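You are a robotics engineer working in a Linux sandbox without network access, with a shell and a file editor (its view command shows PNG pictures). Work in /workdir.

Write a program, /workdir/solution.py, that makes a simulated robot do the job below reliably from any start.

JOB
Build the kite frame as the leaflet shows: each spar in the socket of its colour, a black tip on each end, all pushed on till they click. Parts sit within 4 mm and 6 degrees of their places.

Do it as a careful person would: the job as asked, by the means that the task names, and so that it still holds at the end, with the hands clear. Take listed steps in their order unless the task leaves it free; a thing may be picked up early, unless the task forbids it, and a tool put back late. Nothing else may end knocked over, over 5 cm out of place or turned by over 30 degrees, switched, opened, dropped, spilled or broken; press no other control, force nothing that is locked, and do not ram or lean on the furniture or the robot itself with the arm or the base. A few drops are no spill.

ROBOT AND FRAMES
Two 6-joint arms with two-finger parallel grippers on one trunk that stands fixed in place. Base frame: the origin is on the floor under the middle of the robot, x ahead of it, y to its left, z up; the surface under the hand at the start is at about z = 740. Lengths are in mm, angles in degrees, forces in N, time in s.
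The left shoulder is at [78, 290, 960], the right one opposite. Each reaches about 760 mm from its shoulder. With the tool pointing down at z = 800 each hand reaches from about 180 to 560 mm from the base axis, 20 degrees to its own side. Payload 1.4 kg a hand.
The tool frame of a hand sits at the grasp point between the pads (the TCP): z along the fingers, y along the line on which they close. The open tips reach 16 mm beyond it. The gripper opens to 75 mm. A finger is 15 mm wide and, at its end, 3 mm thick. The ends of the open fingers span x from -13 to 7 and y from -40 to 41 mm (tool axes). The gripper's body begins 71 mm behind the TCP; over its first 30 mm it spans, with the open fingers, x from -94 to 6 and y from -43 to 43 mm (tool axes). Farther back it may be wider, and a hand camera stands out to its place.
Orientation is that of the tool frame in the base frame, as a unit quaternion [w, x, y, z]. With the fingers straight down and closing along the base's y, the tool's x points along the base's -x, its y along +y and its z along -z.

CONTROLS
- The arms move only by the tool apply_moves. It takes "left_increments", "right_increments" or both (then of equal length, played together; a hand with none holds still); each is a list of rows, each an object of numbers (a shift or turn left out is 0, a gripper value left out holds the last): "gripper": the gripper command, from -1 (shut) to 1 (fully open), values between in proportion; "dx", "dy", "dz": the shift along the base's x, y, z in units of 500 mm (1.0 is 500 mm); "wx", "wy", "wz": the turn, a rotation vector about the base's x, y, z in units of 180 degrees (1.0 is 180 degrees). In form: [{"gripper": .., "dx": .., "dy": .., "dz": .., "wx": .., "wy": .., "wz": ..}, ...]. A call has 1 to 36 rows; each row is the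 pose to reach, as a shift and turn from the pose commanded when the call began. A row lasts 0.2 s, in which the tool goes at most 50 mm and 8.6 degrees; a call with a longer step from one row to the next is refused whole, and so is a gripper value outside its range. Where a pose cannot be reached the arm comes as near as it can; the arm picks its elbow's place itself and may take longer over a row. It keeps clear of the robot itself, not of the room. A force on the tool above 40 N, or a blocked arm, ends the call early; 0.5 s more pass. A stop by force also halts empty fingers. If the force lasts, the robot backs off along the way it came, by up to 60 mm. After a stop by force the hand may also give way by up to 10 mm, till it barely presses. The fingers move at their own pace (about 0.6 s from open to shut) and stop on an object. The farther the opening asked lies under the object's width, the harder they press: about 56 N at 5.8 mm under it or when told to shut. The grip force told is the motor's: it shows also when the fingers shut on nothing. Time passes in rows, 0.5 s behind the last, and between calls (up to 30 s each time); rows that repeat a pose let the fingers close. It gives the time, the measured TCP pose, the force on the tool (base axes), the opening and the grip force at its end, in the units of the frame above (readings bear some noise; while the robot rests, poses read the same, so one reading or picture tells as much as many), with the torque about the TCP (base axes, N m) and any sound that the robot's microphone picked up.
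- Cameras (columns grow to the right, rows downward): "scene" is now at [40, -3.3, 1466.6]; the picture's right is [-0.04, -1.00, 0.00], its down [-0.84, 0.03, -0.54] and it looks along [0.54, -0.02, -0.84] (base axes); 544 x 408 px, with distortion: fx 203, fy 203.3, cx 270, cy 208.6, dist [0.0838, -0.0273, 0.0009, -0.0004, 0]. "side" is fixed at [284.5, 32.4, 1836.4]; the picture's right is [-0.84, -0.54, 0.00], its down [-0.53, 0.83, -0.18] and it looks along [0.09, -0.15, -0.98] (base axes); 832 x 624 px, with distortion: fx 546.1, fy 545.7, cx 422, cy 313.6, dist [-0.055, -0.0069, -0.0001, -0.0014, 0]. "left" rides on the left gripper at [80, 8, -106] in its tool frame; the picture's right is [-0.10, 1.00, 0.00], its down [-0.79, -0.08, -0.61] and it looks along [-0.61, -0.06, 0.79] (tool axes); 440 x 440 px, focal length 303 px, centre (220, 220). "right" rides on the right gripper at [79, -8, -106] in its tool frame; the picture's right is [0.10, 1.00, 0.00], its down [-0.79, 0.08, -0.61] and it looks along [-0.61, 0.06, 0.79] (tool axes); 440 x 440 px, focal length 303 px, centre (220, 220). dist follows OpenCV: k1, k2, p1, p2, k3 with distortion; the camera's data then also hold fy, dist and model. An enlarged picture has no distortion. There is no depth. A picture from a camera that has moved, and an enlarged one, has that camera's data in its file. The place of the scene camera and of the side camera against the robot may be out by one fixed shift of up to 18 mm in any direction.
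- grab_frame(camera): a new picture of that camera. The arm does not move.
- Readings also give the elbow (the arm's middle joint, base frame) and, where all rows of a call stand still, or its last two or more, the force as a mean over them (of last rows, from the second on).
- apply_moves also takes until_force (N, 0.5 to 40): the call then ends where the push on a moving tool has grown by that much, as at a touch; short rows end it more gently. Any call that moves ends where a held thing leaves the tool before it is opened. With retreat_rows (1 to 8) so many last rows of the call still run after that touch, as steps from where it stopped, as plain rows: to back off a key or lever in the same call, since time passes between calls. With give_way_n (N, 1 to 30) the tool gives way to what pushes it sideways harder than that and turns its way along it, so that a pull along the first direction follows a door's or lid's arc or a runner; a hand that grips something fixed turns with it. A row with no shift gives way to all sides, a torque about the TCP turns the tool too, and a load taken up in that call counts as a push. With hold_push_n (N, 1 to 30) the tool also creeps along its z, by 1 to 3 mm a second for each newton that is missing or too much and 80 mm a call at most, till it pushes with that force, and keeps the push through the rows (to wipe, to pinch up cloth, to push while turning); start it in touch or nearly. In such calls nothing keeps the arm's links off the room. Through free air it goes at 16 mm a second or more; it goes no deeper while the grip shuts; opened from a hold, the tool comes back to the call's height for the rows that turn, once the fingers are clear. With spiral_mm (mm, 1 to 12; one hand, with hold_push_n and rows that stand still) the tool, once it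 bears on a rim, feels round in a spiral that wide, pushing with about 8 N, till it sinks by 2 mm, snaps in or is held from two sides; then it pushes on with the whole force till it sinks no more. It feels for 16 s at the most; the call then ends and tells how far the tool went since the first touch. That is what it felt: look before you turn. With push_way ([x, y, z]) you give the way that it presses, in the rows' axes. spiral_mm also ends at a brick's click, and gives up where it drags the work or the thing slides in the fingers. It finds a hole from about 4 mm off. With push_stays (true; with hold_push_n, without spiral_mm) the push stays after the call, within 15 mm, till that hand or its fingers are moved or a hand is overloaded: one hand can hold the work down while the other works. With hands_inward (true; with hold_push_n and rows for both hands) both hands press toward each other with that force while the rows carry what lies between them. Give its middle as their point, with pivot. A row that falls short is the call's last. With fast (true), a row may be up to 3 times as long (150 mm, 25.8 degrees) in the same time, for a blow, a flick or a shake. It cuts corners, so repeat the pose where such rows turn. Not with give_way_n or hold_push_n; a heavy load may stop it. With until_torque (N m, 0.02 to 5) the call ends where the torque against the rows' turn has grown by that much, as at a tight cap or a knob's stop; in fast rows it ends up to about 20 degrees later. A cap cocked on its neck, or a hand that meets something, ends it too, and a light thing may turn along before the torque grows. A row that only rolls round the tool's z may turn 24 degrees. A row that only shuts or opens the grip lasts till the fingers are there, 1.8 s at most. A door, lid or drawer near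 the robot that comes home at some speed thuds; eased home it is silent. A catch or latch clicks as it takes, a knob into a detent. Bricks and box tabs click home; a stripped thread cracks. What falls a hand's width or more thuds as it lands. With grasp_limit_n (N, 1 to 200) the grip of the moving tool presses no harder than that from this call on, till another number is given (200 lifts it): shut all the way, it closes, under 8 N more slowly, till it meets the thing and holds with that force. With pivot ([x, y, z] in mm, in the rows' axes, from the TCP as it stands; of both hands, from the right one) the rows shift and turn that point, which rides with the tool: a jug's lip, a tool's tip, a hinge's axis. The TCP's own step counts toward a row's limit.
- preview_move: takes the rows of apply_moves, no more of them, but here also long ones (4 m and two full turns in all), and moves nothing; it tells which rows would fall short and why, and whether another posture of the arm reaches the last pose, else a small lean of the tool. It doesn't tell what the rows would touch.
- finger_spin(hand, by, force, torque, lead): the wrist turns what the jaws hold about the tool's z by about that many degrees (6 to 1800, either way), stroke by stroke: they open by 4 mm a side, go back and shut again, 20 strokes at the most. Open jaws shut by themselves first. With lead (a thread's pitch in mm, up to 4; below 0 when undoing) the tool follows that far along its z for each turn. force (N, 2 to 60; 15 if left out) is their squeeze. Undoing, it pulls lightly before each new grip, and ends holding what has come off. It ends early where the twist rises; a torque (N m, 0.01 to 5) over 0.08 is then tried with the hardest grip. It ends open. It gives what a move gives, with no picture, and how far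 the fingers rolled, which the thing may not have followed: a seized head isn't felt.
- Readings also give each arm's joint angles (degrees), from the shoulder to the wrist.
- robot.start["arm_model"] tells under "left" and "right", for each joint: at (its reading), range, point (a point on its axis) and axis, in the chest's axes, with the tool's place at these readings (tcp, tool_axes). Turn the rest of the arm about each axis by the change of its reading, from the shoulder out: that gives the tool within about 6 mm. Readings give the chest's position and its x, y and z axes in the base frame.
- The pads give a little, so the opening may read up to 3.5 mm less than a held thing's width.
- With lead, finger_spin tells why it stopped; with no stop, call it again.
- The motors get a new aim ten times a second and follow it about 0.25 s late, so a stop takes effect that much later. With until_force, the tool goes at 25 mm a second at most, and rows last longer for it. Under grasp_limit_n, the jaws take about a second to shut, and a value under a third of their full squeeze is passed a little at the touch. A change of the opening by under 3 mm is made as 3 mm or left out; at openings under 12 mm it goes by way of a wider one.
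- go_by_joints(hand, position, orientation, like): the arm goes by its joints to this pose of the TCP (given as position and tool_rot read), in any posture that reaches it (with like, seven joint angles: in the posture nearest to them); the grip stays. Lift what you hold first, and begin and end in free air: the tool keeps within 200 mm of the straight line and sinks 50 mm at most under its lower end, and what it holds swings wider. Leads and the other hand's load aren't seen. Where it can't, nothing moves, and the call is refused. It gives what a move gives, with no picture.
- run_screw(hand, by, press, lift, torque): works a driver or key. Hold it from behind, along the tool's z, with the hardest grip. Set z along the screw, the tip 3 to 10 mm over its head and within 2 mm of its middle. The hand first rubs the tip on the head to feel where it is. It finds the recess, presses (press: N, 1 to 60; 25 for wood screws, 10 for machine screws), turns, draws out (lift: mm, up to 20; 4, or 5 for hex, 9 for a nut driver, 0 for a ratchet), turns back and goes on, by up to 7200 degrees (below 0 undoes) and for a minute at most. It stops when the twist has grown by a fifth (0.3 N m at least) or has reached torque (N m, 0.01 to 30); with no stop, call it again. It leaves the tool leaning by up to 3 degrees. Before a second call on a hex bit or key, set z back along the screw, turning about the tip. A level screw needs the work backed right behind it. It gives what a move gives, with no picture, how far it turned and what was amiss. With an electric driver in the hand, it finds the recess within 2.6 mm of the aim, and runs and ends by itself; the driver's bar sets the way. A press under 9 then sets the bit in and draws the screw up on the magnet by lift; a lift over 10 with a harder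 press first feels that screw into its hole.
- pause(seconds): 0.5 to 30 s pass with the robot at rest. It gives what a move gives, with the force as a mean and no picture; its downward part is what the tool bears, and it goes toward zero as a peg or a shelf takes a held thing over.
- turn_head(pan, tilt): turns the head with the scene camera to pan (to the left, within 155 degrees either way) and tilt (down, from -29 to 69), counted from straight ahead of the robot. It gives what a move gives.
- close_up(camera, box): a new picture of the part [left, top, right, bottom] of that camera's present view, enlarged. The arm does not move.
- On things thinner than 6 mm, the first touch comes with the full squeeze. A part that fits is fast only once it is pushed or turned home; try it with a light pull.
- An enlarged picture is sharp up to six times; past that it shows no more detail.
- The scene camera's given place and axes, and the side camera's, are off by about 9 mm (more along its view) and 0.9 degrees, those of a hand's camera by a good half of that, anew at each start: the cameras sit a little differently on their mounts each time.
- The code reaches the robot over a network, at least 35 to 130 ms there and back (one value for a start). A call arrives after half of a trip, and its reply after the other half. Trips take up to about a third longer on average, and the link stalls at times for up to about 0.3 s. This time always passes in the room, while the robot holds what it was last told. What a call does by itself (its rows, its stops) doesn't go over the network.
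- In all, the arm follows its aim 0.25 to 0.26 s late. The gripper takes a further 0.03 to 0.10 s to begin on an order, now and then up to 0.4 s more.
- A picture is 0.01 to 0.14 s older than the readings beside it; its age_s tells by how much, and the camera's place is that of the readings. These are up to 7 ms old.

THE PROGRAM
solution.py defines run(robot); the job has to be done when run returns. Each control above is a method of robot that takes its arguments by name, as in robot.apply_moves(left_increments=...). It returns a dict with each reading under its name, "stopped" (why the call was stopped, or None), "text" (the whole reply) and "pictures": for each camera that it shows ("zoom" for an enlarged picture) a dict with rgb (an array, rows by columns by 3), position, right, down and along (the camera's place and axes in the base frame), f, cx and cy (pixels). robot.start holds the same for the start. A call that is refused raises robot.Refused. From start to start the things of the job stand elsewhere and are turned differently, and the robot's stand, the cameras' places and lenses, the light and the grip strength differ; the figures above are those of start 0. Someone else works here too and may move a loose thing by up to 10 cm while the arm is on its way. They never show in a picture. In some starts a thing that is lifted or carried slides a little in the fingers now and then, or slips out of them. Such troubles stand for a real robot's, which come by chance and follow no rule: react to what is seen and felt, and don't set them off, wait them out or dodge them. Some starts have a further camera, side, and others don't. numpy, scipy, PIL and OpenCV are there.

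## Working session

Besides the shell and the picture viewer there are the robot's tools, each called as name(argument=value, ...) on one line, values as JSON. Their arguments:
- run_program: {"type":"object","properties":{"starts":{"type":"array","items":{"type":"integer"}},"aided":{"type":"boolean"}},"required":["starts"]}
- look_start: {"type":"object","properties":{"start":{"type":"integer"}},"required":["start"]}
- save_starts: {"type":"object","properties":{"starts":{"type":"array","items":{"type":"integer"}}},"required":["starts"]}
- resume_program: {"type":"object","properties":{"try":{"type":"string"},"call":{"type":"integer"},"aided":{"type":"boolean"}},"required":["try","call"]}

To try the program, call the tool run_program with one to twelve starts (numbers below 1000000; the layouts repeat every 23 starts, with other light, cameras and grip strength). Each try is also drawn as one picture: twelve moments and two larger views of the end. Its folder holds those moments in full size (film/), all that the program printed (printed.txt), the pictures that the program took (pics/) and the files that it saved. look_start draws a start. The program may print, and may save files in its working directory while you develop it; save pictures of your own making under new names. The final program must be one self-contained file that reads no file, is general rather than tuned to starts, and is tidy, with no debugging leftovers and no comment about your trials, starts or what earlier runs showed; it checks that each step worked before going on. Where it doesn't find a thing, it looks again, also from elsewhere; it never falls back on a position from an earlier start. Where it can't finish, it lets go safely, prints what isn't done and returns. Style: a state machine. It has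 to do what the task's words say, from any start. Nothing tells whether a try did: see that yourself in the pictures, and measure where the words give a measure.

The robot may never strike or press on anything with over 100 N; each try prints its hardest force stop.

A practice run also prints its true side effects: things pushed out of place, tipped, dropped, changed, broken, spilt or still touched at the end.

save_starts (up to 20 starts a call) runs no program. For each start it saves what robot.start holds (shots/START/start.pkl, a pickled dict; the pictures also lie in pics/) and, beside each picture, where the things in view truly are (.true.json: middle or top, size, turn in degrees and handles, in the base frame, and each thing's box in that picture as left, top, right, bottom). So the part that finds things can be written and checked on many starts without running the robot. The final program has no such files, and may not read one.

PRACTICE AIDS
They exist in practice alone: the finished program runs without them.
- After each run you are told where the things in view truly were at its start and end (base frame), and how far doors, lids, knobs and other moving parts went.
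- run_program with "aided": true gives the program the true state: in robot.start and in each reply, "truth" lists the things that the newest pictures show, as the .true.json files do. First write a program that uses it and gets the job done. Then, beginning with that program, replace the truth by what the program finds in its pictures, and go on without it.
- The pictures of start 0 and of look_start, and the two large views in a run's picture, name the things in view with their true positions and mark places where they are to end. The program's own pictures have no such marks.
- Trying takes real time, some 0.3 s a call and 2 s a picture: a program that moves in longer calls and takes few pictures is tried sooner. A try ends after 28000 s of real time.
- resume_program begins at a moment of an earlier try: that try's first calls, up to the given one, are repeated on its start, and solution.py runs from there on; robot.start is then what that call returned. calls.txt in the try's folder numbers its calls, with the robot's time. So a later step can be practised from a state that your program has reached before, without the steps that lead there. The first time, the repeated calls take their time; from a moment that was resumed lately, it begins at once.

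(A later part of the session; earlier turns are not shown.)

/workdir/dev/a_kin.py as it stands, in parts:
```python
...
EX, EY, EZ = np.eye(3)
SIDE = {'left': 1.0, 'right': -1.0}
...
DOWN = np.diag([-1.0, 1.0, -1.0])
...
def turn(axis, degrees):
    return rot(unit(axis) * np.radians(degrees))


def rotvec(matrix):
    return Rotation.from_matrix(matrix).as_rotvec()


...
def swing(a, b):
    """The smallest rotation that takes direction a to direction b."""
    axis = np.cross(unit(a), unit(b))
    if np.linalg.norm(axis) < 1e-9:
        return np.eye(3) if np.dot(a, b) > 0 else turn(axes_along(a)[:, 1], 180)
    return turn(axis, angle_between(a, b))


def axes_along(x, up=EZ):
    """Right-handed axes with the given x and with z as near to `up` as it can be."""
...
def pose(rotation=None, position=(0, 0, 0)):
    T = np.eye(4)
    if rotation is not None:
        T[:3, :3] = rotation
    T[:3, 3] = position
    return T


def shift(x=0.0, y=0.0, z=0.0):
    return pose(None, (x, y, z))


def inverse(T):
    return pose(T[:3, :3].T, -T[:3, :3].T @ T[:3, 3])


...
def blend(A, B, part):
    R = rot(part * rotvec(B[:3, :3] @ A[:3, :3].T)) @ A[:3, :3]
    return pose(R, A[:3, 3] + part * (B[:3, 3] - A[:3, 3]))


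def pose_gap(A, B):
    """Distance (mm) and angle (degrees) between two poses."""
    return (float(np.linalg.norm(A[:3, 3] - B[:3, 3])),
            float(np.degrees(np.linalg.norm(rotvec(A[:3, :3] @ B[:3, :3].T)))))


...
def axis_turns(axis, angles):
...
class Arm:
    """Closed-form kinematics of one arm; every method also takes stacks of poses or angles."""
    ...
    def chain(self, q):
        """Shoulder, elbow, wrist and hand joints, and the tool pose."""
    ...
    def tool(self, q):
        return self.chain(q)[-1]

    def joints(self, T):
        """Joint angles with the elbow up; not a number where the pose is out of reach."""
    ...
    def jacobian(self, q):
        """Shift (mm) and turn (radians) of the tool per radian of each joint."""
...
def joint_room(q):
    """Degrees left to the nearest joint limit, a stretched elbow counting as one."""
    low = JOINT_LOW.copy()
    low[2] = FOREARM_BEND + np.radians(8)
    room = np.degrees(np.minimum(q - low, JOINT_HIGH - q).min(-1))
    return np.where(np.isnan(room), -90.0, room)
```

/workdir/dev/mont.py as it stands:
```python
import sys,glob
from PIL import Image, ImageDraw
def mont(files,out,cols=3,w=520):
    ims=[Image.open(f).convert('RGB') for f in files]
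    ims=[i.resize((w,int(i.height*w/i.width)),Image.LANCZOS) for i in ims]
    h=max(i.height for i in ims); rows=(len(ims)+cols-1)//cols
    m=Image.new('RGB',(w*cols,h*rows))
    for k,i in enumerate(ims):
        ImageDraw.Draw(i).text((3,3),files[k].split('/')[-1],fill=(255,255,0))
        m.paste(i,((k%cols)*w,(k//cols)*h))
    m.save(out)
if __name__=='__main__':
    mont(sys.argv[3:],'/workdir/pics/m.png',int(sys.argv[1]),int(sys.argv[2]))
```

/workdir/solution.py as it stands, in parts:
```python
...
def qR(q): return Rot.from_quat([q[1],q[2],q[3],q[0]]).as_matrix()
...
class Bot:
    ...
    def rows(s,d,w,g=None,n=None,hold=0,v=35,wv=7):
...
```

```bash
cd /workdir
cat > dev/b_body.py <<'E'

# ------------------------------------------------------------ robot's body
TABLE_Z = 740.0
STIFFNESS = np.array([80.0, 80.0, 80.0, 10.0, 10.0, 10.0]) * 1000  # N mm per radian
FINGER_END = 16.0


def hand_balls(opening, side):
    """Balls (x, y, z, radius) in the tool frame that cover the fingers, the gripper and its camera."""
    half = opening / 2
    finger = np.array([[2, 2, 11, 5], [-3, 3, 0, 9], [-2, 6, -14, 9], [-19, 5, -13, 8], [-7, 13, -33, 14],
                       [-32, 11, -33, 13], [-58, 14, -46, 13], [-83, 14, -52, 13], [-8, 18, -52, 14]], float)
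    finger[:, 1] += half
    body = [[x, y, -65, 21] for x in (-79, -44, -9) for y in (-28, 0, 28)]
    body += [[-44, 0, -95, 33], [-44, 0, -125, 33], [-82, 0, -90, 19]]
    body += [[x, 6 * side, -114, 9] for x in (5, 25, 45, 62)] + [[87, 9 * side, -114, 20]]
    return np.vstack([finger, finger * [1, -1, 1, 1], body])


def link_balls(arm, q):
    """Balls over the links of an arm, the wrist's first."""
    shoulder, elbow, wrist, hand, _ = arm.chain(q)
    fifth = (axis_turns(2, q[..., 0]) @ axis_turns(1, q[..., 1] + q[..., 2] + q[..., 3]))[..., 0]
    balls = [(hand, 42), (hand - 42 * fifth, 38), (hand + 30 * fifth, 36), ((hand + wrist) / 2, 45), (wrist, 48)]
    balls += [(wrist + (elbow - wrist) * part, 45) for part in (0.2, 0.4, 0.6, 0.8)] + [(elbow, 58)]
    balls += [(elbow + (shoulder - elbow) * part, 48) for part in (0.25, 0.5, 0.75, 1.0)]
    return np.stack([np.concatenate([p, np.full(p.shape[:-1] + (1,), float(r))], -1) for p, r in balls], -2)


def carry(T, balls):
    """Balls given in a frame, placed by one pose or by a stack of poses."""
    centres = np.einsum('...ij,nj->...ni', T[..., :3, :3], balls[:, :3]) + T[..., None, :3, 3]
    return np.concatenate([centres, np.broadcast_to(balls[:, 3:], centres.shape[:-1] + (1,))], -1)


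def ball_gap(a, b):
    """Smallest gap between two sets of balls (or stacks of sets)."""
    squares = ((a[..., :3] ** 2).sum(-1)[..., :, None] + (b[..., :3] ** 2).sum(-1)[..., None, :]
               - 2 * a[..., :3] @ np.swapaxes(b[..., :3], -1, -2))
    gaps = np.sqrt(np.maximum(squares, 0)) - a[..., :, None, 3] - b[..., None, :, 3]
    return gaps.min((-1, -2))
E
cat > dev/t3.py <<'E'
import sys
exec(open('/workdir/dev/a_kin.py').read()); exec(open('/workdir/dev/b_body.py').read())
from scipy.optimize import differential_evolution
np.set_printoptions(precision=1,suppress=True,linewidth=190)
arms={h:Arm([60,300*SIDE[h],960]) for h in SIDE}
def rod(d,a,b,r=5): 
    s=np.arange(a,b+1,12.); return np.c_[s[:,None]*np.array(d),np.full(len(s),r)]
def ff(arm,q,F,P):
    sh,el,wr,ha,T=arm.chain(q)
    ac=np.stack([-np.sin(q[:,0]),np.cos(q[:,0]),0*q[:,0]],-1)
    f5=(axis_turns(2,q[:,0])@axis_turns(1,q[:,1]+q[:,2]+q[:,3]))[...,0]
    ax=np.stack([0*ac+EZ,ac,ac,ac,f5,T[:,:3,2]],1); pt=np.stack([0*sh+arm.base,sh,el,wr,ha,ha],1)
    return (np.cross(ax,P[:,None]-pt)*F[:,None]).sum(-1)/STIFFNESS
def study(sock,spars,grip,show=True):
    C=pose(DOWN,[-1,0,27])   # cross in the tool; its -x toward the camera
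    C=C@pose(turn(EZ,180))   # +x toward camera
    S=pose(turn(EZ,sock))    # socket frame, x outward
    fr=np.vstack([[0,0,0,16]]+[rod(turn(EZ,a)@EX,22,25,10) for a in (0,90,180,270)]+[rod(turn(EZ,a)@EX,34,l) for a,l in spars])
    def f(x,verbose=False):
        x=x.T; n=len(x)
        W=np.tile(np.eye(4),(n,1,1)); W[:,:3,3]=x[:,:3]
        W[:,:3,:3]=axis_turns(2,np.radians(x[:,3]))@axis_turns(1,np.radians(x[:,4]))@axis_turns(0,np.radians(x[:,5]))
        F=W@inverse(S); TL=F@inverse(C)
        Rr=np.tile(np.eye(4),(n,1,1)); Rr[:,:3,:3]=axis_turns(0,np.radians(x[:,6]))
        TR=W@Rr@pose(DOWN,[16+grip,0,8])
        qL=arms['left'].joints(TL); qR=arms['right'].joints(TR)
        room=np.minimum(joint_room(qL),joint_room(qR))
        qL=np.nan_to_num(qL,nan=.5);qR=np.nan_to_num(qR,nan=.5)
        dL=ff(arms['left'],qL,20*W[:,:3,0],W[:,:3,3]); dR=ff(arms['right'],qR,-20*W[:,:3,0],W[:,:3,3])
        room=np.minimum(room,5+np.minimum(joint_room(qL+dL),joint_room(qR+dR)))
        hL=carry(TL,hand_balls(8,1)); hR=carry(TR,hand_balls(12,-1)); lL=link_balls(arms['left'],qL); lR=link_balls(arms['right'],qR)
        fb=carry(F,fr); sp=carry(W,rod(EX,40,260))
        g=np.minimum.reduce([ball_gap(hL,hR[:,:]) ,ball_gap(lL,lR)-60,ball_gap(hL,lR)-20,ball_gap(lL,hR)-20,ball_gap(fb[:,5:],np.concatenate([hR,lR,lL],1))-5 if spars else 99+0*room, ball_gap(sp,np.concatenate([lL,lR],1))-10])
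        allb=np.concatenate([hL,hR,lL[:,:9],lR[:,:9],fb,sp],1)
        low=(allb[...,2]-allb[...,3]).min(1)-785
        far=730-(allb[...,0]).max(1)
        score=np.minimum.reduce([room-15,g-15,low,far,0*room])
        cost=-score*10+(x[:,2]-780)*.1+np.degrees(np.abs(np.r_['1',dL,dR]).max(1))*.2
        if verbose: print('sock',sock,'x',x[0],'room %.0f gap %.0f low %.0f'%(room[0],g[0],low[0]),'\n   qL',np.degrees(qL[0]),np.degrees(dL[0]),'\n   qR',np.degrees(qR[0]),np.degrees(dR[0]))
        return cost
    r=differential_evolution(f,[(280,600),(-200,200),(780,1000),(-180,180),(-70,70),(-90,90),(-100,100)],vectorized=True,updating='deferred',popsize=25,maxiter=150,seed=1,polish=False,tol=1e-4)
    f(r.x[:,None],True)
for grip in (23,57):
    print('grip',grip)
    study(0,[],grip); study(180,[(0,257)],grip); study(90,[(0,257),(180,132)],grip); study(270,[(0,257),(180,132),(90,177)],grip)
E
time python3 dev/t3.py
```

```text
grip 23
sock 0 x [282.  181.5 810.7 148.1   4.3  45.8 -93.3] room 15 gap 15 low 0 
   qL [ -3.2  32.7 112.1  58.4  40.8  39.2] [  0.2   2.1   4.7  19.5 -14.    0. ] 
   qR [ 79.7  42.6 106.7 -14.1  18.6 -78. ] [-7.5  0.3  1.5  5.7 19.5  0. ]
sock 180 x [396.9 197.5 814.6  -6.2  -5.6 -63.5  98.2] room 19 gap 23 low 0 
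   qL [ 9.6 51.2 90.1 63.1 60.8 33.7] [  0.9  -2.4  -4.4 -16.   12.3   0. ] 
   qR [ 44.8  68.9  40.8  39.1 -17.2  54.1] [  7.6   2.1   2.6  16.2 -16.2   0. ]
sock 90 x [492.7 130.  801.  -73.6  -3.2  -1.5  61. ] room 15 gap 18 low 0 
   qL [-17.1  59.   51.3  69.1   3.5 -33.5] [ -5.2  -1.6  -2.5 -16.6  18.5  -4.9] 
   qR [ 45.2  49.5 105.2 -30.4  26.1 103. ] [  7.7  -0.6  -2.   -5.9 -19.5  -0. ]
sock 270 x [410.  134.4 801.  107.4   2.1   4.7 -62.7] room 18 gap 18 low 0 
   qL [-19.3  41.9  83.4  57.2   4.5 -36.5] [  4.1   1.6   3.1  17.8 -17.8   4.9] 
   qR [ 68.8  60.6  78.7  -3.3  42.5 -57.6] [-6.6  1.5  3.1 12.4 16.9  0. ]
grip 57
sock 0 x [ 318.1 -152.6  801.    12.3   -7.   -15.8   73.3] room 15 gap 29 low 0 
   qL [-66.2  43.3  84.1  35.7  -3.5 103. ] [  7.1  -1.3  -1.6  -6.9 -21.6   0. ] 
   qR [  3.8  45.5  98.6  42.3 -57.5 -15.8] [ 1.3  2.7  4.9 18.5  5.4 -0. ]
sock 180 x [427.2 160.4 814.6 -13.5  -5.6 -63.3  98.3] room 15 gap 42 low 0 
   qL [ 2.6 60.3 71.5 72.9 60.5 34.1] [  0.7  -2.5  -3.9 -16.1  12.4  -0. ] 
   qR [ 37.4  70.1  37.8  40.7 -17.5  54. ] [  7.6   2.1   2.5  16.2 -16.2   0. ]
sock 90 x [452.2 -31.2 815.7 -83.6 -69.9   0.6  63.6] room 21 gap 18 low 0 
   qL [-19.5  50.7 104.8 -26.   57.2 -55.1] [ -1.7  -6.5  -4.1 -12.7  12.7  -4.9] 
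   qR [ 50.5  30.5 128.6 -46.7  66.9  39.1] [  2.1   5.4   2.8  12.7 -12.6   0. ]
sock 270 x [448.4 193.1 801.  114.4   1.3  -0.7 -58.3] room 20 gap 16 low 0 
   qL [-11.5  41.4  83.   54.2   0.7 -35.9] [  4.4   1.5   3.1  17.9 -17.9   4.9] 
   qR [ 69.4  79.2  41.4  10.2  37.9 -63.6] [-8.   1.4  2.  10.8 17.9  0. ]
real	0m32.750s
user	0m27.828s
sys	0m4.916s
```

```bash
cd /workdir; cat > dev/x_exp.py <<'E'
import pickle, time
from PIL import Image
np.set_printoptions(precision=1,suppress=True,linewidth=190)
DEAD=np.radians([.25,.8,1.,.5,.4,.5])
class Bot:
    def __init__(s,robot):
        s.r=robot; s.last=robot.start; s.log=[]
        s.arm={h:Arm([60,300*SIDE[h],960]) for h in SIDE}
        s.cmd={h:s.q(h) for h in SIDE}; s.grip={h:s.last[h+'_gripper_width']/37.5-1 for h in SIDE}
        s.bias={h:np.zeros(6) for h in SIDE}
    def T(s,h):
        q=s.last[h+'_tool_rot']
        return pose(Rotation.from_quat([q[1],q[2],q[3],q[0]]).as_matrix(),s.last[h+'_position'])
    def q(s,h): return s.arm[h].joints(s.T(h))
    def call(s,name,**k):
        r=getattr(s.r,name)(**k)
        if 'left_position' in r: s.last=r
        s.log.append((name,k,{a:b for a,b in r.items() if a!='pictures'}))
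        extra=[l for l in r['text'].split('\n') if not l.startswith(('left_','right_','time','chest','head','left j','right j')) and 'times;' not in l]
        if extra or r['stopped']: print('   >>',len(s.log),r['stopped'],extra)
        return r
    def send(s,paths,**k):
        n=max(len(p) for p in paths.values())
        for i in range(0,n,36):
            a={}
            for h,p in paths.items():
                p=list(p)+[p[-1]]*(n-len(p)); C=s.arm[h].tool(s.cmd[h]); rows=[]
                for q in p[i:i+36]:
                    T=s.arm[h].tool(q); d=(T[:3,3]-C[:3,3])/500; w=rotvec(T[:3,:3]@C[:3,:3].T)/np.pi
                    rows.append({a:float(v) for a,v in dict(dx=d[0],dy=d[1],dz=d[2],wx=w[0],wy=w[1],wz=w[2],gripper=s.grip[h]).items()})
                a[h+'_increments']=rows; s.cmd[h]=q
            r=s.call('apply_moves',**a,**k)
        return r
    def path(s,h,T,v=30,straight=False):
        q0=s.cmd[h]; q1=s.arm[h].joints(T); assert joint_room(q1)>-6,(h,np.degrees(q1))
        q1=q1+s.bias[h]
        for n in range(1,200):
            if straight: qs=[s.arm[h].joints(blend(s.arm[h].tool(q0),s.arm[h].tool(q1),(i+1)/n)) for i in range(n)]
            else: qs=[q0+(q1-q0)*(i+1)/n for i in range(n)]
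            Ts=[s.arm[h].tool(q) for q in [q0]+qs]; g=np.array([pose_gap(a,b) for a,b in zip(Ts,Ts[1:])]).max(0)
            if g[0]<v and g[1]<7: return qs
    def go(s,h,T,v=30,dither=False,straight=False):
        qs=s.path(h,T,v,straight)
        if dither: qs+=[qs[-1]+a*DEAD*[1,1,-1,1,1,1] for a in (3,-2.6,2.2,-1.9,1.6,-1.3,1,-.7,.4,0)]
        r=s.send({h:qs})
        if dither: s.bias[h]=s.cmd[h]-s.q(h)
        print(h,'go err',s.T(h)[:3,3]-T[:3,3],'e',np.degrees(s.cmd[h]-s.q(h)))
        return r
    def fingers(s,h,w,**k):
        s.grip[h]=w/37.5-1; r=s.send({h:[s.cmd[h]]*2},**k); print(h,'width',r[h+'_gripper_width'],r[h+'_grasp_force'])
    def shot(s,cam,box=None):
        s.call('grab_frame',camera=cam) if box is None else s.call('close_up',camera=cam,box=box)
    def zoom(s,cam,P,half):
        c=s.r.start['pictures'][cam]; d=np.array(P)-c['position']
        u=c['cx']+c['f']*d@c['right']/(d@c['along']); v=c['cy']+c['f']*d@c['down']/(d@c['along'])
        s.call('close_up',camera=cam,box=[int(u-half),int(v-half),int(u+half),int(v+half)])
    def thing(s,name): return [t for t in s.last['truth'] if t['name']==name][0]
    def ff(s,h,F,P):
        q=s.q(h); J=s.arm[h].jacobian(q)
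        return (J[:3].T@F+J[3:].T@np.cross(P-s.T(h)[:3,3],F))/STIFFNESS
    def save(s): pickle.dump(s.log,open('log.pkl','wb'))
def dirn(a): return turn(EZ,a)@EX
E
cat > dev/e1.py <<'E'
def run(robot):
    b=Bot(robot)
    try: main(b)
    finally: b.save()
def main(b):
    c=b.thing('centre cross'); sp=b.thing('red spar')
    G=pose(turn(EZ,c['yaw']-180)@DOWN@turn(EY,-15),np.array(c['centre'])+[0,0,19])
    b.grip['left']=-.1
    b.go('left',shift(z=50)@G); b.shot('left'); b.shot('left',[120,80,320,280])
    b.go('left',shift(z=20)@G,dither=True); b.shot('left',[120,80,320,280])
    b.go('left',G,v=8); b.shot('left',[120,80,320,280])
    b.fingers('left',0); b.shot('left',[120,80,320,280]); print(b.thing('centre cross'))
    b.go('left',shift(z=50)@G,v=15,straight=True); b.shot('left',[120,80,320,280]); print(b.thing('centre cross'),b.T('left')[:3,3])
    u=dirn(sp['yaw']-90)
    G=pose(turn(EZ,sp['yaw']+90)@DOWN@turn(EY,-10),np.array(sp['centre'])+u*(80.5-25)+[0,0,8])
    b.grip['right']=-.2
    b.go('right',shift(z=120)@G);b.go('right',shift(z=50)@G); b.shot('right'); b.shot('right',[120,80,320,280])
    b.go('right',shift(z=20)@G,dither=True); b.shot('right',[120,80,320,280])
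    b.go('right',G,v=8); b.shot('right',[120,80,320,280])
    b.fingers('right',0); b.shot('right',[120,80,320,280]); print(b.thing('red spar'))
    b.go('right',shift(z=60)@G,v=15,straight=True); b.shot('right',[120,80,320,280]); print(b.thing('red spar'),b.T('right')[:3,3])
E
cat dev/a_kin.py dev/b_body.py dev/x_exp.py dev/e1.py > solution.py
cat > dev/last.sh <<'E'
#!/bin/bash
ls -d /workdir/runs/* | tail -1
E
chmod +x dev/last.sh; python3 -c "
exec(open('dev/a_kin.py').read())
print(DOWN@turn(EY,-15))"
```

```text
[[-0.96592583  0.          0.25881905]
 [ 0.          1.          0.        ]
 [-0.25881905  0.         -0.96592583]]
```

run_program(starts=[0], aided=true)

```text
start 0: the program ran to its end; ended at 24 s after 23 calls; force stops 0; side effects: kf cross is still touched; kf wing a is still touched; picture: runs/009_start0/film.png
truly, at the start (base frame, mm): centre cross middle [531.0, 52.0, 757.0], turned 156.0 degrees; yellow spar middle [510.0, -218.0, 759.0], turned -123.0 degrees; spar tip middle [385.0, 340.0, 761.0], turned 12.0 degrees; blue spar middle [536.0, -194.0, 759.0], turned -123.0 degrees; spar tip middle [405.0, -394.0, 761.0], turned 22.0 degrees; red spar middle [554.0, -166.0, 759.0], turned -123.0 degrees; spar tip middle [428.0, 350.0, 761.0], turned 12.0 degrees; green spar middle [499.0, -252.0, 759.0], turned -123.0 degrees; spar tip middle [445.0, -378.0, 761.0], turned 22.0 degrees; tip board middle [406.0, 344.0, 748.0], turned -77.0 degrees; tip board middle [425.0, -387.0, 748.0], turned -68.0 degrees
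truly, at the end (base frame, mm): centre cross middle [530.0, 60.0, 792.0], turned 154.0 degrees; yellow spar middle [507.0, -220.0, 759.0], turned -123.0 degrees; spar tip middle [385.0, 340.0, 761.0], turned 12.0 degrees; blue spar middle [533.0, -197.0, 759.0], turned -123.0 degrees; spar tip middle [405.0, -394.0, 761.0], turned 22.0 degrees; red spar middle [550.0, -167.0, 801.0], turned -124.0 degrees; spar tip middle [428.0, 350.0, 761.0], turned 12.0 degrees; green spar middle [496.0, -254.0, 759.0], turned -123.0 degrees; spar tip middle [445.0, -378.0, 761.0], turned 22.0 degrees; spar rest middle [517.0, -205.0, 750.0], turned -123.0 degrees; tip board middle [425.0, -387.0, 748.0], turned -68.0 degrees; leaflet middle [827.0, -124.0, 873.0], turned -73.0 degrees; tip board middle [406.0, 344.0, 748.0], turned -77.0 degrees
left go err [-1.2 -3.4  4.3] e [ 0.3  0.5  0.  -0.2 -0.1  0.5]
   >> 2 None ['taken']
left go err [-1.6  0.5 -2.1] e [-0.  -0.1 -0.2 -0.1 -0.1  0. ]
left go err [ 1.1 -0.8  6.4] e [ 0.   0.8 -0.7  0.1 -0.1  0. ]
left width 7.0 56.4
{'name': 'centre cross', 'centre': [534.0, 58.0, 757.0], 'size': [64.0, 64.0, 34.0], 'yaw': 154.0, 'tilt': 0, 'foot_top_z': [740.0, 774.0]}
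left go err [ -1.2   1.6 -10. ] e [-0.1 -0.5 -1.7  1.2 -0.1  0.1]
{'name': 'centre cross', 'centre': [530.0, 61.0, 790.0], 'size': [64.0, 64.0, 34.0], 'yaw': 154.0, 'tilt': 1, 'foot_top_z': [772.0, 808.0]} [529.8  53.6 816. ]
right go err [-4.3 -2.3  4.4] e [ 0.2  1.3 -1.4 -0.1  0.4  0.4]
right go err [1.9 1.8 8.7] e [ 0.   0.8  0.5 -0.4  0.5  0.3]
   >> 14 None ['taken']
right go err [-0.4  0.1  0.9] e [-0.  -0.1  0.4 -0.5 -0.   0.2]
right go err [3.6 1.8 7.6] e [-0.1  0.7  0.8 -0.6 -0.1  0.3]
right width 8.8 56.0
{'name': 'red spar', 'centre': [555.0, -166.0, 759.0], 'size': [10.0, 10.0, 161.0], 'yaw': -124.0, 'tilt': 90, 'foot_top_z': [752.0, 765.0]}
right go err [ -2.7  -1.  -10.5] e [-0.  -0.9 -0.5  0.4 -0.   0.2]
{'name': 'red spar', 'centre': [550.0, -167.0, 801.0], 'size': [10.0, 10.0, 161.0], 'yaw': -124.0, 'tilt': 91, 'foot_top_z': [793.0, 809.0]} [ 504.8 -136.8  816.5]
```

```bash
cd $(/workdir/dev/last.sh); python3 ../../dev/mont.py 5 330 pics/*zoom.png; head -8 printed.txt
```

```text
left go err [-1.2 -3.4  4.3] e [ 0.3  0.5  0.  -0.2 -0.1  0.5]
   >> 2 None ['taken']
left go err [-1.6  0.5 -2.1] e [-0.  -0.1 -0.2 -0.1 -0.1  0. ]
left go err [ 1.1 -0.8  6.4] e [ 0.   0.8 -0.7  0.1 -0.1  0. ]
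left width 7.0 56.4
{'name': 'centre cross', 'centre': [534.0, 58.0, 757.0], 'size': [64.0, 64.0, 34.0], 'yaw': 154.0, 'tilt': 0, 'foot_top_z': [740.0, 774.0]}
left go err [ -1.2   1.6 -10. ] e [-0.1 -0.5 -1.7  1.2 -0.1  0.1]
{'name': 'centre cross', 'centre': [530.0, 61.0, 790.0], 'size': [64.0, 64.0, 34.0], 'yaw': 154.0, 'tilt': 1, 'foot_top_z': [772.0, 808.0]} [529.8  53.6 816. ]
```

View /workdir/pics/m.png

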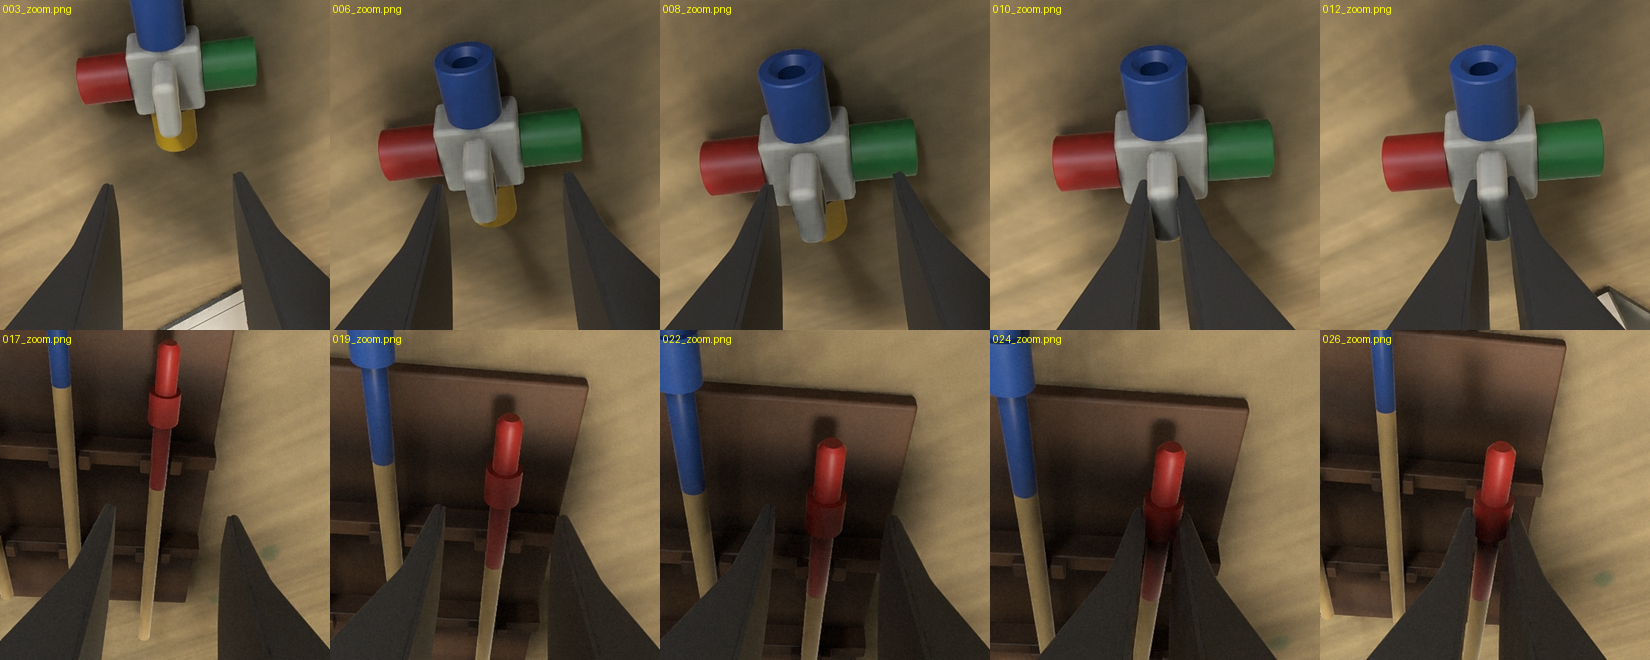

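```bash
cd /workdir; cat >> dev/e1.py <<'E'
    b.go('right',shift(z=60)@G@pose(turn(EY,-6)),dither=True); print(b.thing('red spar'))
    W=pose(turn(EZ,-74),[470,130,815])
    F=W@pose(turn(EZ,-90))
    TL=F@pose(turn(EZ,180)@DOWN@turn(EY,-15),[0,0,27])
    b.go('left',TL,dither=True)
    TR=W@pose(turn(EX,61))@pose(DOWN@turn(EY,-10),[32+25+25,0,8])
    b.go('right',shift(0,-40,80)@TR); b.go('right',TR,dither=True)
    b.shot('left');b.shot('right');b.zoom('side',W[:3,3],80);b.zoom('scene',W[:3,3],50)
    print(b.thing('centre cross'),b.thing('red spar'))
E
cat dev/a_kin.py dev/b_body.py dev/x_exp.py dev/e1.py > solution.py
```

```text
(no output)
```

run_program(starts=[0], aided=true)

```text
start 0: the program ran to its end; ended at 38 s after 31 calls; force stops 0; side effects: kf cross is still touched; kf wing a is still touched; picture: runs/010_start0/film.png
truly, at the start (base frame, mm): centre cross middle [531.0, 52.0, 757.0], turned 156.0 degrees; yellow spar middle [510.0, -218.0, 759.0], turned -123.0 degrees; spar tip middle [385.0, 340.0, 761.0], turned 12.0 degrees; blue spar middle [536.0, -194.0, 759.0], turned -123.0 degrees; spar tip middle [405.0, -394.0, 761.0], turned 22.0 degrees; red spar middle [554.0, -166.0, 759.0], turned -123.0 degrees; spar tip middle [428.0, 350.0, 761.0], turned 12.0 degrees; green spar middle [499.0, -252.0, 759.0], turned -123.0 degrees; spar tip middle [445.0, -378.0, 761.0], turned 22.0 degrees; tip board middle [406.0, 344.0, 748.0], turned -77.0 degrees; tip board middle [425.0, -387.0, 748.0], turned -68.0 degrees
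truly, at the end (base frame, mm): centre cross middle [468.0, 136.0, 813.0], turned -166.0 degrees; yellow spar middle [509.0, -219.0, 759.0], turned -123.0 degrees; spar tip middle [385.0, 340.0, 761.0], turned 12.0 degrees; blue spar middle [535.0, -195.0, 759.0], turned -123.0 degrees; spar tip middle [405.0, -394.0, 761.0], turned 22.0 degrees; red spar middle [512.0, -2.0, 809.0], turned -165.0 degrees; spar tip middle [428.0, 350.0, 761.0], turned 12.0 degrees; green spar middle [498.0, -252.0, 759.0], turned -123.0 degrees; spar tip middle [445.0, -378.0, 761.0], turned 22.0 degrees; tip board middle [406.0, 344.0, 748.0], turned -77.0 degrees; spar rest middle [518.0, -204.0, 750.0], turned -123.0 degrees; leaflet middle [827.0, -124.0, 873.0], turned -73.0 degrees; tip board middle [425.0, -387.0, 748.0], turned -68.0 degrees
left go err [-1.2 -3.4  4.3] e [ 0.3  0.5  0.  -0.2 -0.1  0.5]
   >> 2 None ['taken']
left go err [-0.9  0.8 -1.4] e [-0.1 -0.1 -0.1 -0.1 -0.1 -0. ]
left go err [ 2.6 -0.9  9.7] e [-0.1  0.7  0.5 -0.7 -0.1  0. ]
left width 6.9 56.4
{'name': 'centre cross', 'centre': [534.0, 59.0, 757.0], 'size': [64.0, 64.0, 34.0], 'yaw': 155.0, 'tilt': 0, 'foot_top_z': [740.0, 774.0]}
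left go err [ -3.1   1.2 -12.2] e [-0.  -0.8 -1.5  0.9 -0.1 -0. ]
{'name': 'centre cross', 'centre': [527.0, 62.0, 784.0], 'size': [64.0, 64.0, 34.0], 'yaw': 155.0, 'tilt': 2, 'foot_top_z': [766.0, 803.0]} [527.9  53.2 813.8]
right go err [-3.4 -1.7  3.9] e [ 0.1  1.  -0.9 -0.2  0.3  0.5]
right go err [1.7 2.6 8.4] e [-0.1  0.6  0.8 -0.7  0.3  0.1]
   >> 14 None ['taken']
right go err [-1.1  0.3 -0.3] e [-0.1  0.1 -0.3  0.1  0.   0.2]
right go err [3.4 1.8 9.3] e [-0.1  0.9  0.5 -0.6  0.1  0.3]
right width 8.6 55.5
{'name': 'red spar', 'centre': [555.0, -165.0, 759.0], 'size': [10.0, 10.0, 161.0], 'yaw': -124.0, 'tilt': 89, 'foot_top_z': [751.0, 768.0]}
right go err [ -2.2  -1.  -10. ] e [-0.  -1.2 -0.2  0.2  0.1  0.2]
{'name': 'red spar', 'centre': [549.0, -167.0, 800.0], 'size': [10.0, 10.0, 161.0], 'yaw': -124.0, 'tilt': 90, 'foot_top_z': [794.0, 807.0]} [ 505.3 -136.8  817. ]
right go err [-0.3 -0.2 -1.7] e [-0.  -0.2 -0.1 -0.   0.2  0.1]
{'name': 'red spar', 'centre': [553.0, -168.0, 815.0], 'size': [10.0, 10.0, 161.0], 'yaw': -122.0, 'tilt': 84, 'foot_top_z': [799.0, 831.0]}
left go err [-1.   0.2 -2.1] e [-0.1 -0.1 -0.5  0.2 -0.2 -0. ]
right go err [ 2.9 -1.6 -4.8] e [ 0.4 -1.   0.6 -0.7  0.3  0.6]
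right go err [-0.1 -0.5 -0.4] e [-0.1 -0.3 -0.2  0.  -0.1  0. ]
   >> 28 None ['taken']
   >> 29 None ['taken']
{'name': 'centre cross', 'centre': [468.0, 136.0, 813.0], 'size': [64.0, 64.0, 34.0], 'yaw': -166.0, 'tilt': 2, 'foot_top_z': [795.0, 831.0]} {'name': 'red spar', 'centre': [512.0, -2.0, 809.0], 'size': [10.0, 10.0, 161.0], 'yaw': -165.0, 'tilt': 90, 'foot_top_z': [803.0, 815.0]}
```

```bash
cd $(/workdir/dev/last.sh); python3 ../../dev/mont.py 4 420 $(ls pics/*.png | tail -4); tail -1 calls.txt
```

```text
31 37.5 s close_up
```

View /workdir/pics/m.png

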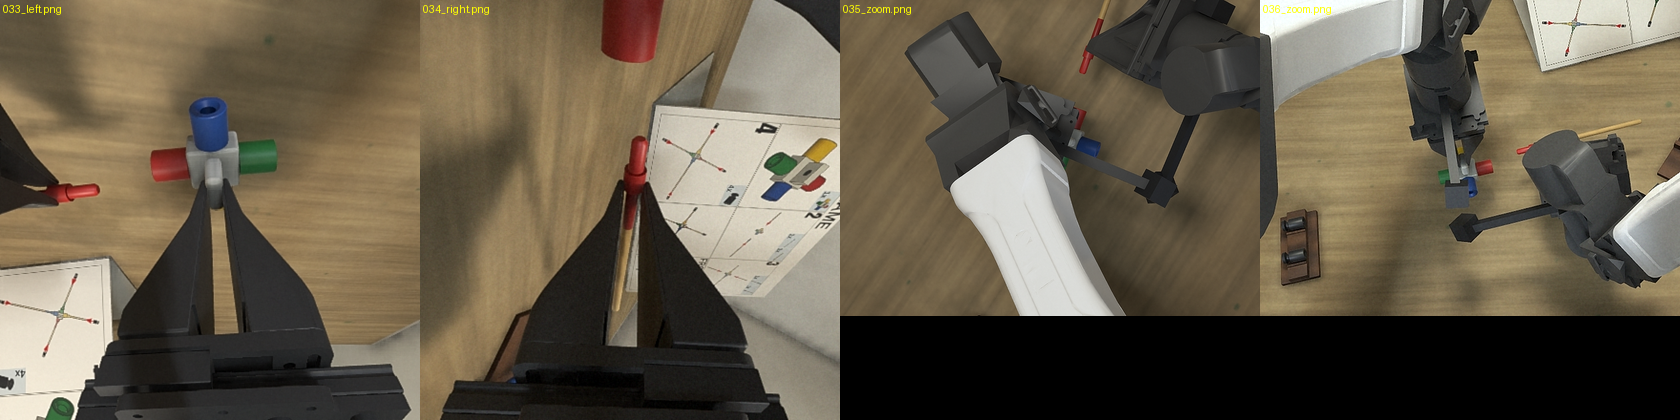

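```bash
cd /workdir; cat > dev/e2.py <<'E'
def run(robot):
    b=Bot(robot); b.grip={'left':-1,'right':-1}
    try: main(b)
    finally: b.save()
def rel(b):
    c=b.thing('centre cross'); s=b.thing('red spar')
    u=dirn(c['yaw']+90); mouth=np.array(c['centre'])-[0,0,7]+32*u
    el=np.radians(90-s['tilt']); a=dirn(s['yaw']+90)*np.cos(el)+EZ*np.sin(el)
    end=np.array(s['centre'])-80.5*a
    return mouth,u,end,a,c
def show(b,tag):
    m,u,e,a,c=rel(b); A=axes_along(u)
    print(tag,'gap',(e-m)@A,'ang',np.degrees(a@A)[1:],'ctilt',c['tilt'],'mouth',m,'FL',b.last['left_ft_force'],'FR',b.last['right_ft_force'],b.last['left_gripper_width'],b.last['right_gripper_width'])
def main(b):
    m,u,e,a,c=rel(b)
    X=pose(None,e)@pose(turn(a,22))@pose(None,-e)
    b.go('right',X@b.T('right'),dither=True)
    for i in range(2):
        m,u,e,a,c=rel(b); show(b,'al')
        X=pose(None,m+8*u)@pose(swing(a,u))@pose(None,-e)
        b.go('right',X@b.T('right'),dither=True)
    show(b,'al'); b.shot('left',[20,80,260,320]);b.shot('right',[120,0,320,200])
    T=b.T('right'); m,u,e,a,c=rel(b)
    q0={h:b.cmd[h].copy() for h in SIDE}
    for d in (6,12,18,24):
        q=b.arm['right'].joints(pose(None,-d*u)@T)+b.bias['right']
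        b.send({'right':[q+k*DEAD*[1,1,-1,1,1,1] for k in (1,-1,1,-1,0)]}); show(b,f'in {d}')
    q0['right']=q
    b.shot('left',[20,80,260,320]);b.shot('right',[120,0,320,200])
    f={'left':b.ff('left',u,m),'right':b.ff('right',-u,m)}
    for F in list(range(2,26,2)):
        r=b.send({h:[q0[h]+(F-2+k)*f[h] for k in (.7,1.4,2,2)] for h in SIDE}); show(b,f'F {F}')
        print('      e',[np.degrees(b.q(h)-q0[h]) for h in SIDE])
        if 'click' in r['text'] or r['stopped']: break
    b.shot('left',[20,80,260,320]);b.shot('right',[120,0,320,200])
    b.send({h:[q0[h]+k*f[h] for k in np.linspace(F,0,8)] for h in SIDE}); show(b,'end')
    b.shot('left',[20,80,260,320]);b.shot('right',[120,0,320,200])
E
cat dev/a_kin.py dev/b_body.py dev/x_exp.py dev/e2.py > solution.py
```

```text
(no output)
```

resume_program(try="010_start0", call=31, aided=true)

```text
start 0: the program crashed; ended at 41 s after 1 calls; force stops 0; side effects: kf cross is still touched; kf wing a is still touched; picture: runs/011_start0/film.png
truly, at the start (base frame, mm): centre cross middle [531.0, 52.0, 757.0], turned 156.0 degrees; yellow spar middle [510.0, -218.0, 759.0], turned -123.0 degrees; spar tip middle [385.0, 340.0, 761.0], turned 12.0 degrees; blue spar middle [536.0, -194.0, 759.0], turned -123.0 degrees; spar tip middle [405.0, -394.0, 761.0], turned 22.0 degrees; red spar middle [554.0, -166.0, 759.0], turned -123.0 degrees; spar tip middle [428.0, 350.0, 761.0], turned 12.0 degrees; green spar middle [499.0, -252.0, 759.0], turned -123.0 degrees; spar tip middle [445.0, -378.0, 761.0], turned 22.0 degrees; tip board middle [406.0, 344.0, 748.0], turned -77.0 degrees; tip board middle [425.0, -387.0, 748.0], turned -68.0 degrees
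truly, at the end (base frame, mm): centre cross middle [469.0, 136.0, 813.0], turned -166.0 degrees; yellow spar middle [509.0, -219.0, 759.0], turned -123.0 degrees; spar tip middle [385.0, 340.0, 761.0], turned 12.0 degrees; blue spar middle [535.0, -195.0, 759.0], turned -123.0 degrees; spar tip middle [405.0, -394.0, 761.0], turned 22.0 degrees; red spar middle [512.0, -1.0, 813.0], turned 15.0 degrees; spar tip middle [428.0, 350.0, 761.0], turned 12.0 degrees; green spar middle [498.0, -252.0, 759.0], turned -123.0 degrees; spar tip middle [445.0, -378.0, 761.0], turned 22.0 degrees; tip board middle [406.0, 344.0, 748.0], turned -77.0 degrees; spar rest middle [518.0, -204.0, 750.0], turned -123.0 degrees; leaflet middle [827.0, -124.0, 873.0], turned -73.0 degrees; tip board middle [425.0, -387.0, 748.0], turned -68.0 degrees
right go err [0.1 0.7 2.4] e [ 0.1  0.4 -0.2 -0.1  0.4 -0.1]
al gap [191.8  10.    7. ] ang [-1.  0.] ctilt 1 mouth [476.7 105.  806. ] FL [-1.3, 1.4, -0.8] FR [-0.3, 0.4, -1.5] 6.9 8.8
Traceback (most recent call last):
  File "solution.py", line 266, in run
    try: main(b)
         ~~~~^^^
  File "solution.py", line 284, in main
    b.go('right',X@b.T('right'),dither=True)
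    ~~~~^^^^^^^^^^^^^^^^^^^^^^^^^^^^^^^^^^^^
  File "solution.py", line 244, in go
    qs=s.path(h,T,v,straight)
  File "solution.py", line 236, in path
    q0=s.cmd[h]; q1=s.arm[h].joints(T); assert joint_room(q1)>-6,(h,np.degrees(q1))
                                               ^^^^^^^^^^^^^^^^^
AssertionError: ('right', array([ 27.6,   nan,   nan,   nan, -22.5, -88.6]))
```

```bash
cd $(/workdir/dev/last.sh); python3 ../../dev/mont.py 4 380 $(ls pics/*.png | tail -8); cat printed.txt | head -20
```

```text
right go err [0.1 0.7 2.4] e [ 0.1  0.4 -0.2 -0.1  0.4 -0.1]
al gap [191.8  10.    7. ] ang [-1.  0.] ctilt 1 mouth [476.7 105.  806. ] FL [-1.3, 1.4, -0.8] FR [-0.3, 0.4, -1.5] 6.9 8.8
Traceback (most recent call last):
  File "solution.py", line 266, in run
    try: main(b)
         ~~~~^^^
  File "solution.py", line 284, in main
    b.go('right',X@b.T('right'),dither=True)
    ~~~~^^^^^^^^^^^^^^^^^^^^^^^^^^^^^^^^^^^^
  File "solution.py", line 244, in go
    qs=s.path(h,T,v,straight)
  File "solution.py", line 236, in path
    q0=s.cmd[h]; q1=s.arm[h].joints(T); assert joint_room(q1)>-6,(h,np.degrees(q1))
                                               ^^^^^^^^^^^^^^^^^
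AssertionError: ('right', array([ 27.6,   nan,   nan,   nan, -22.5, -88.6]))
```

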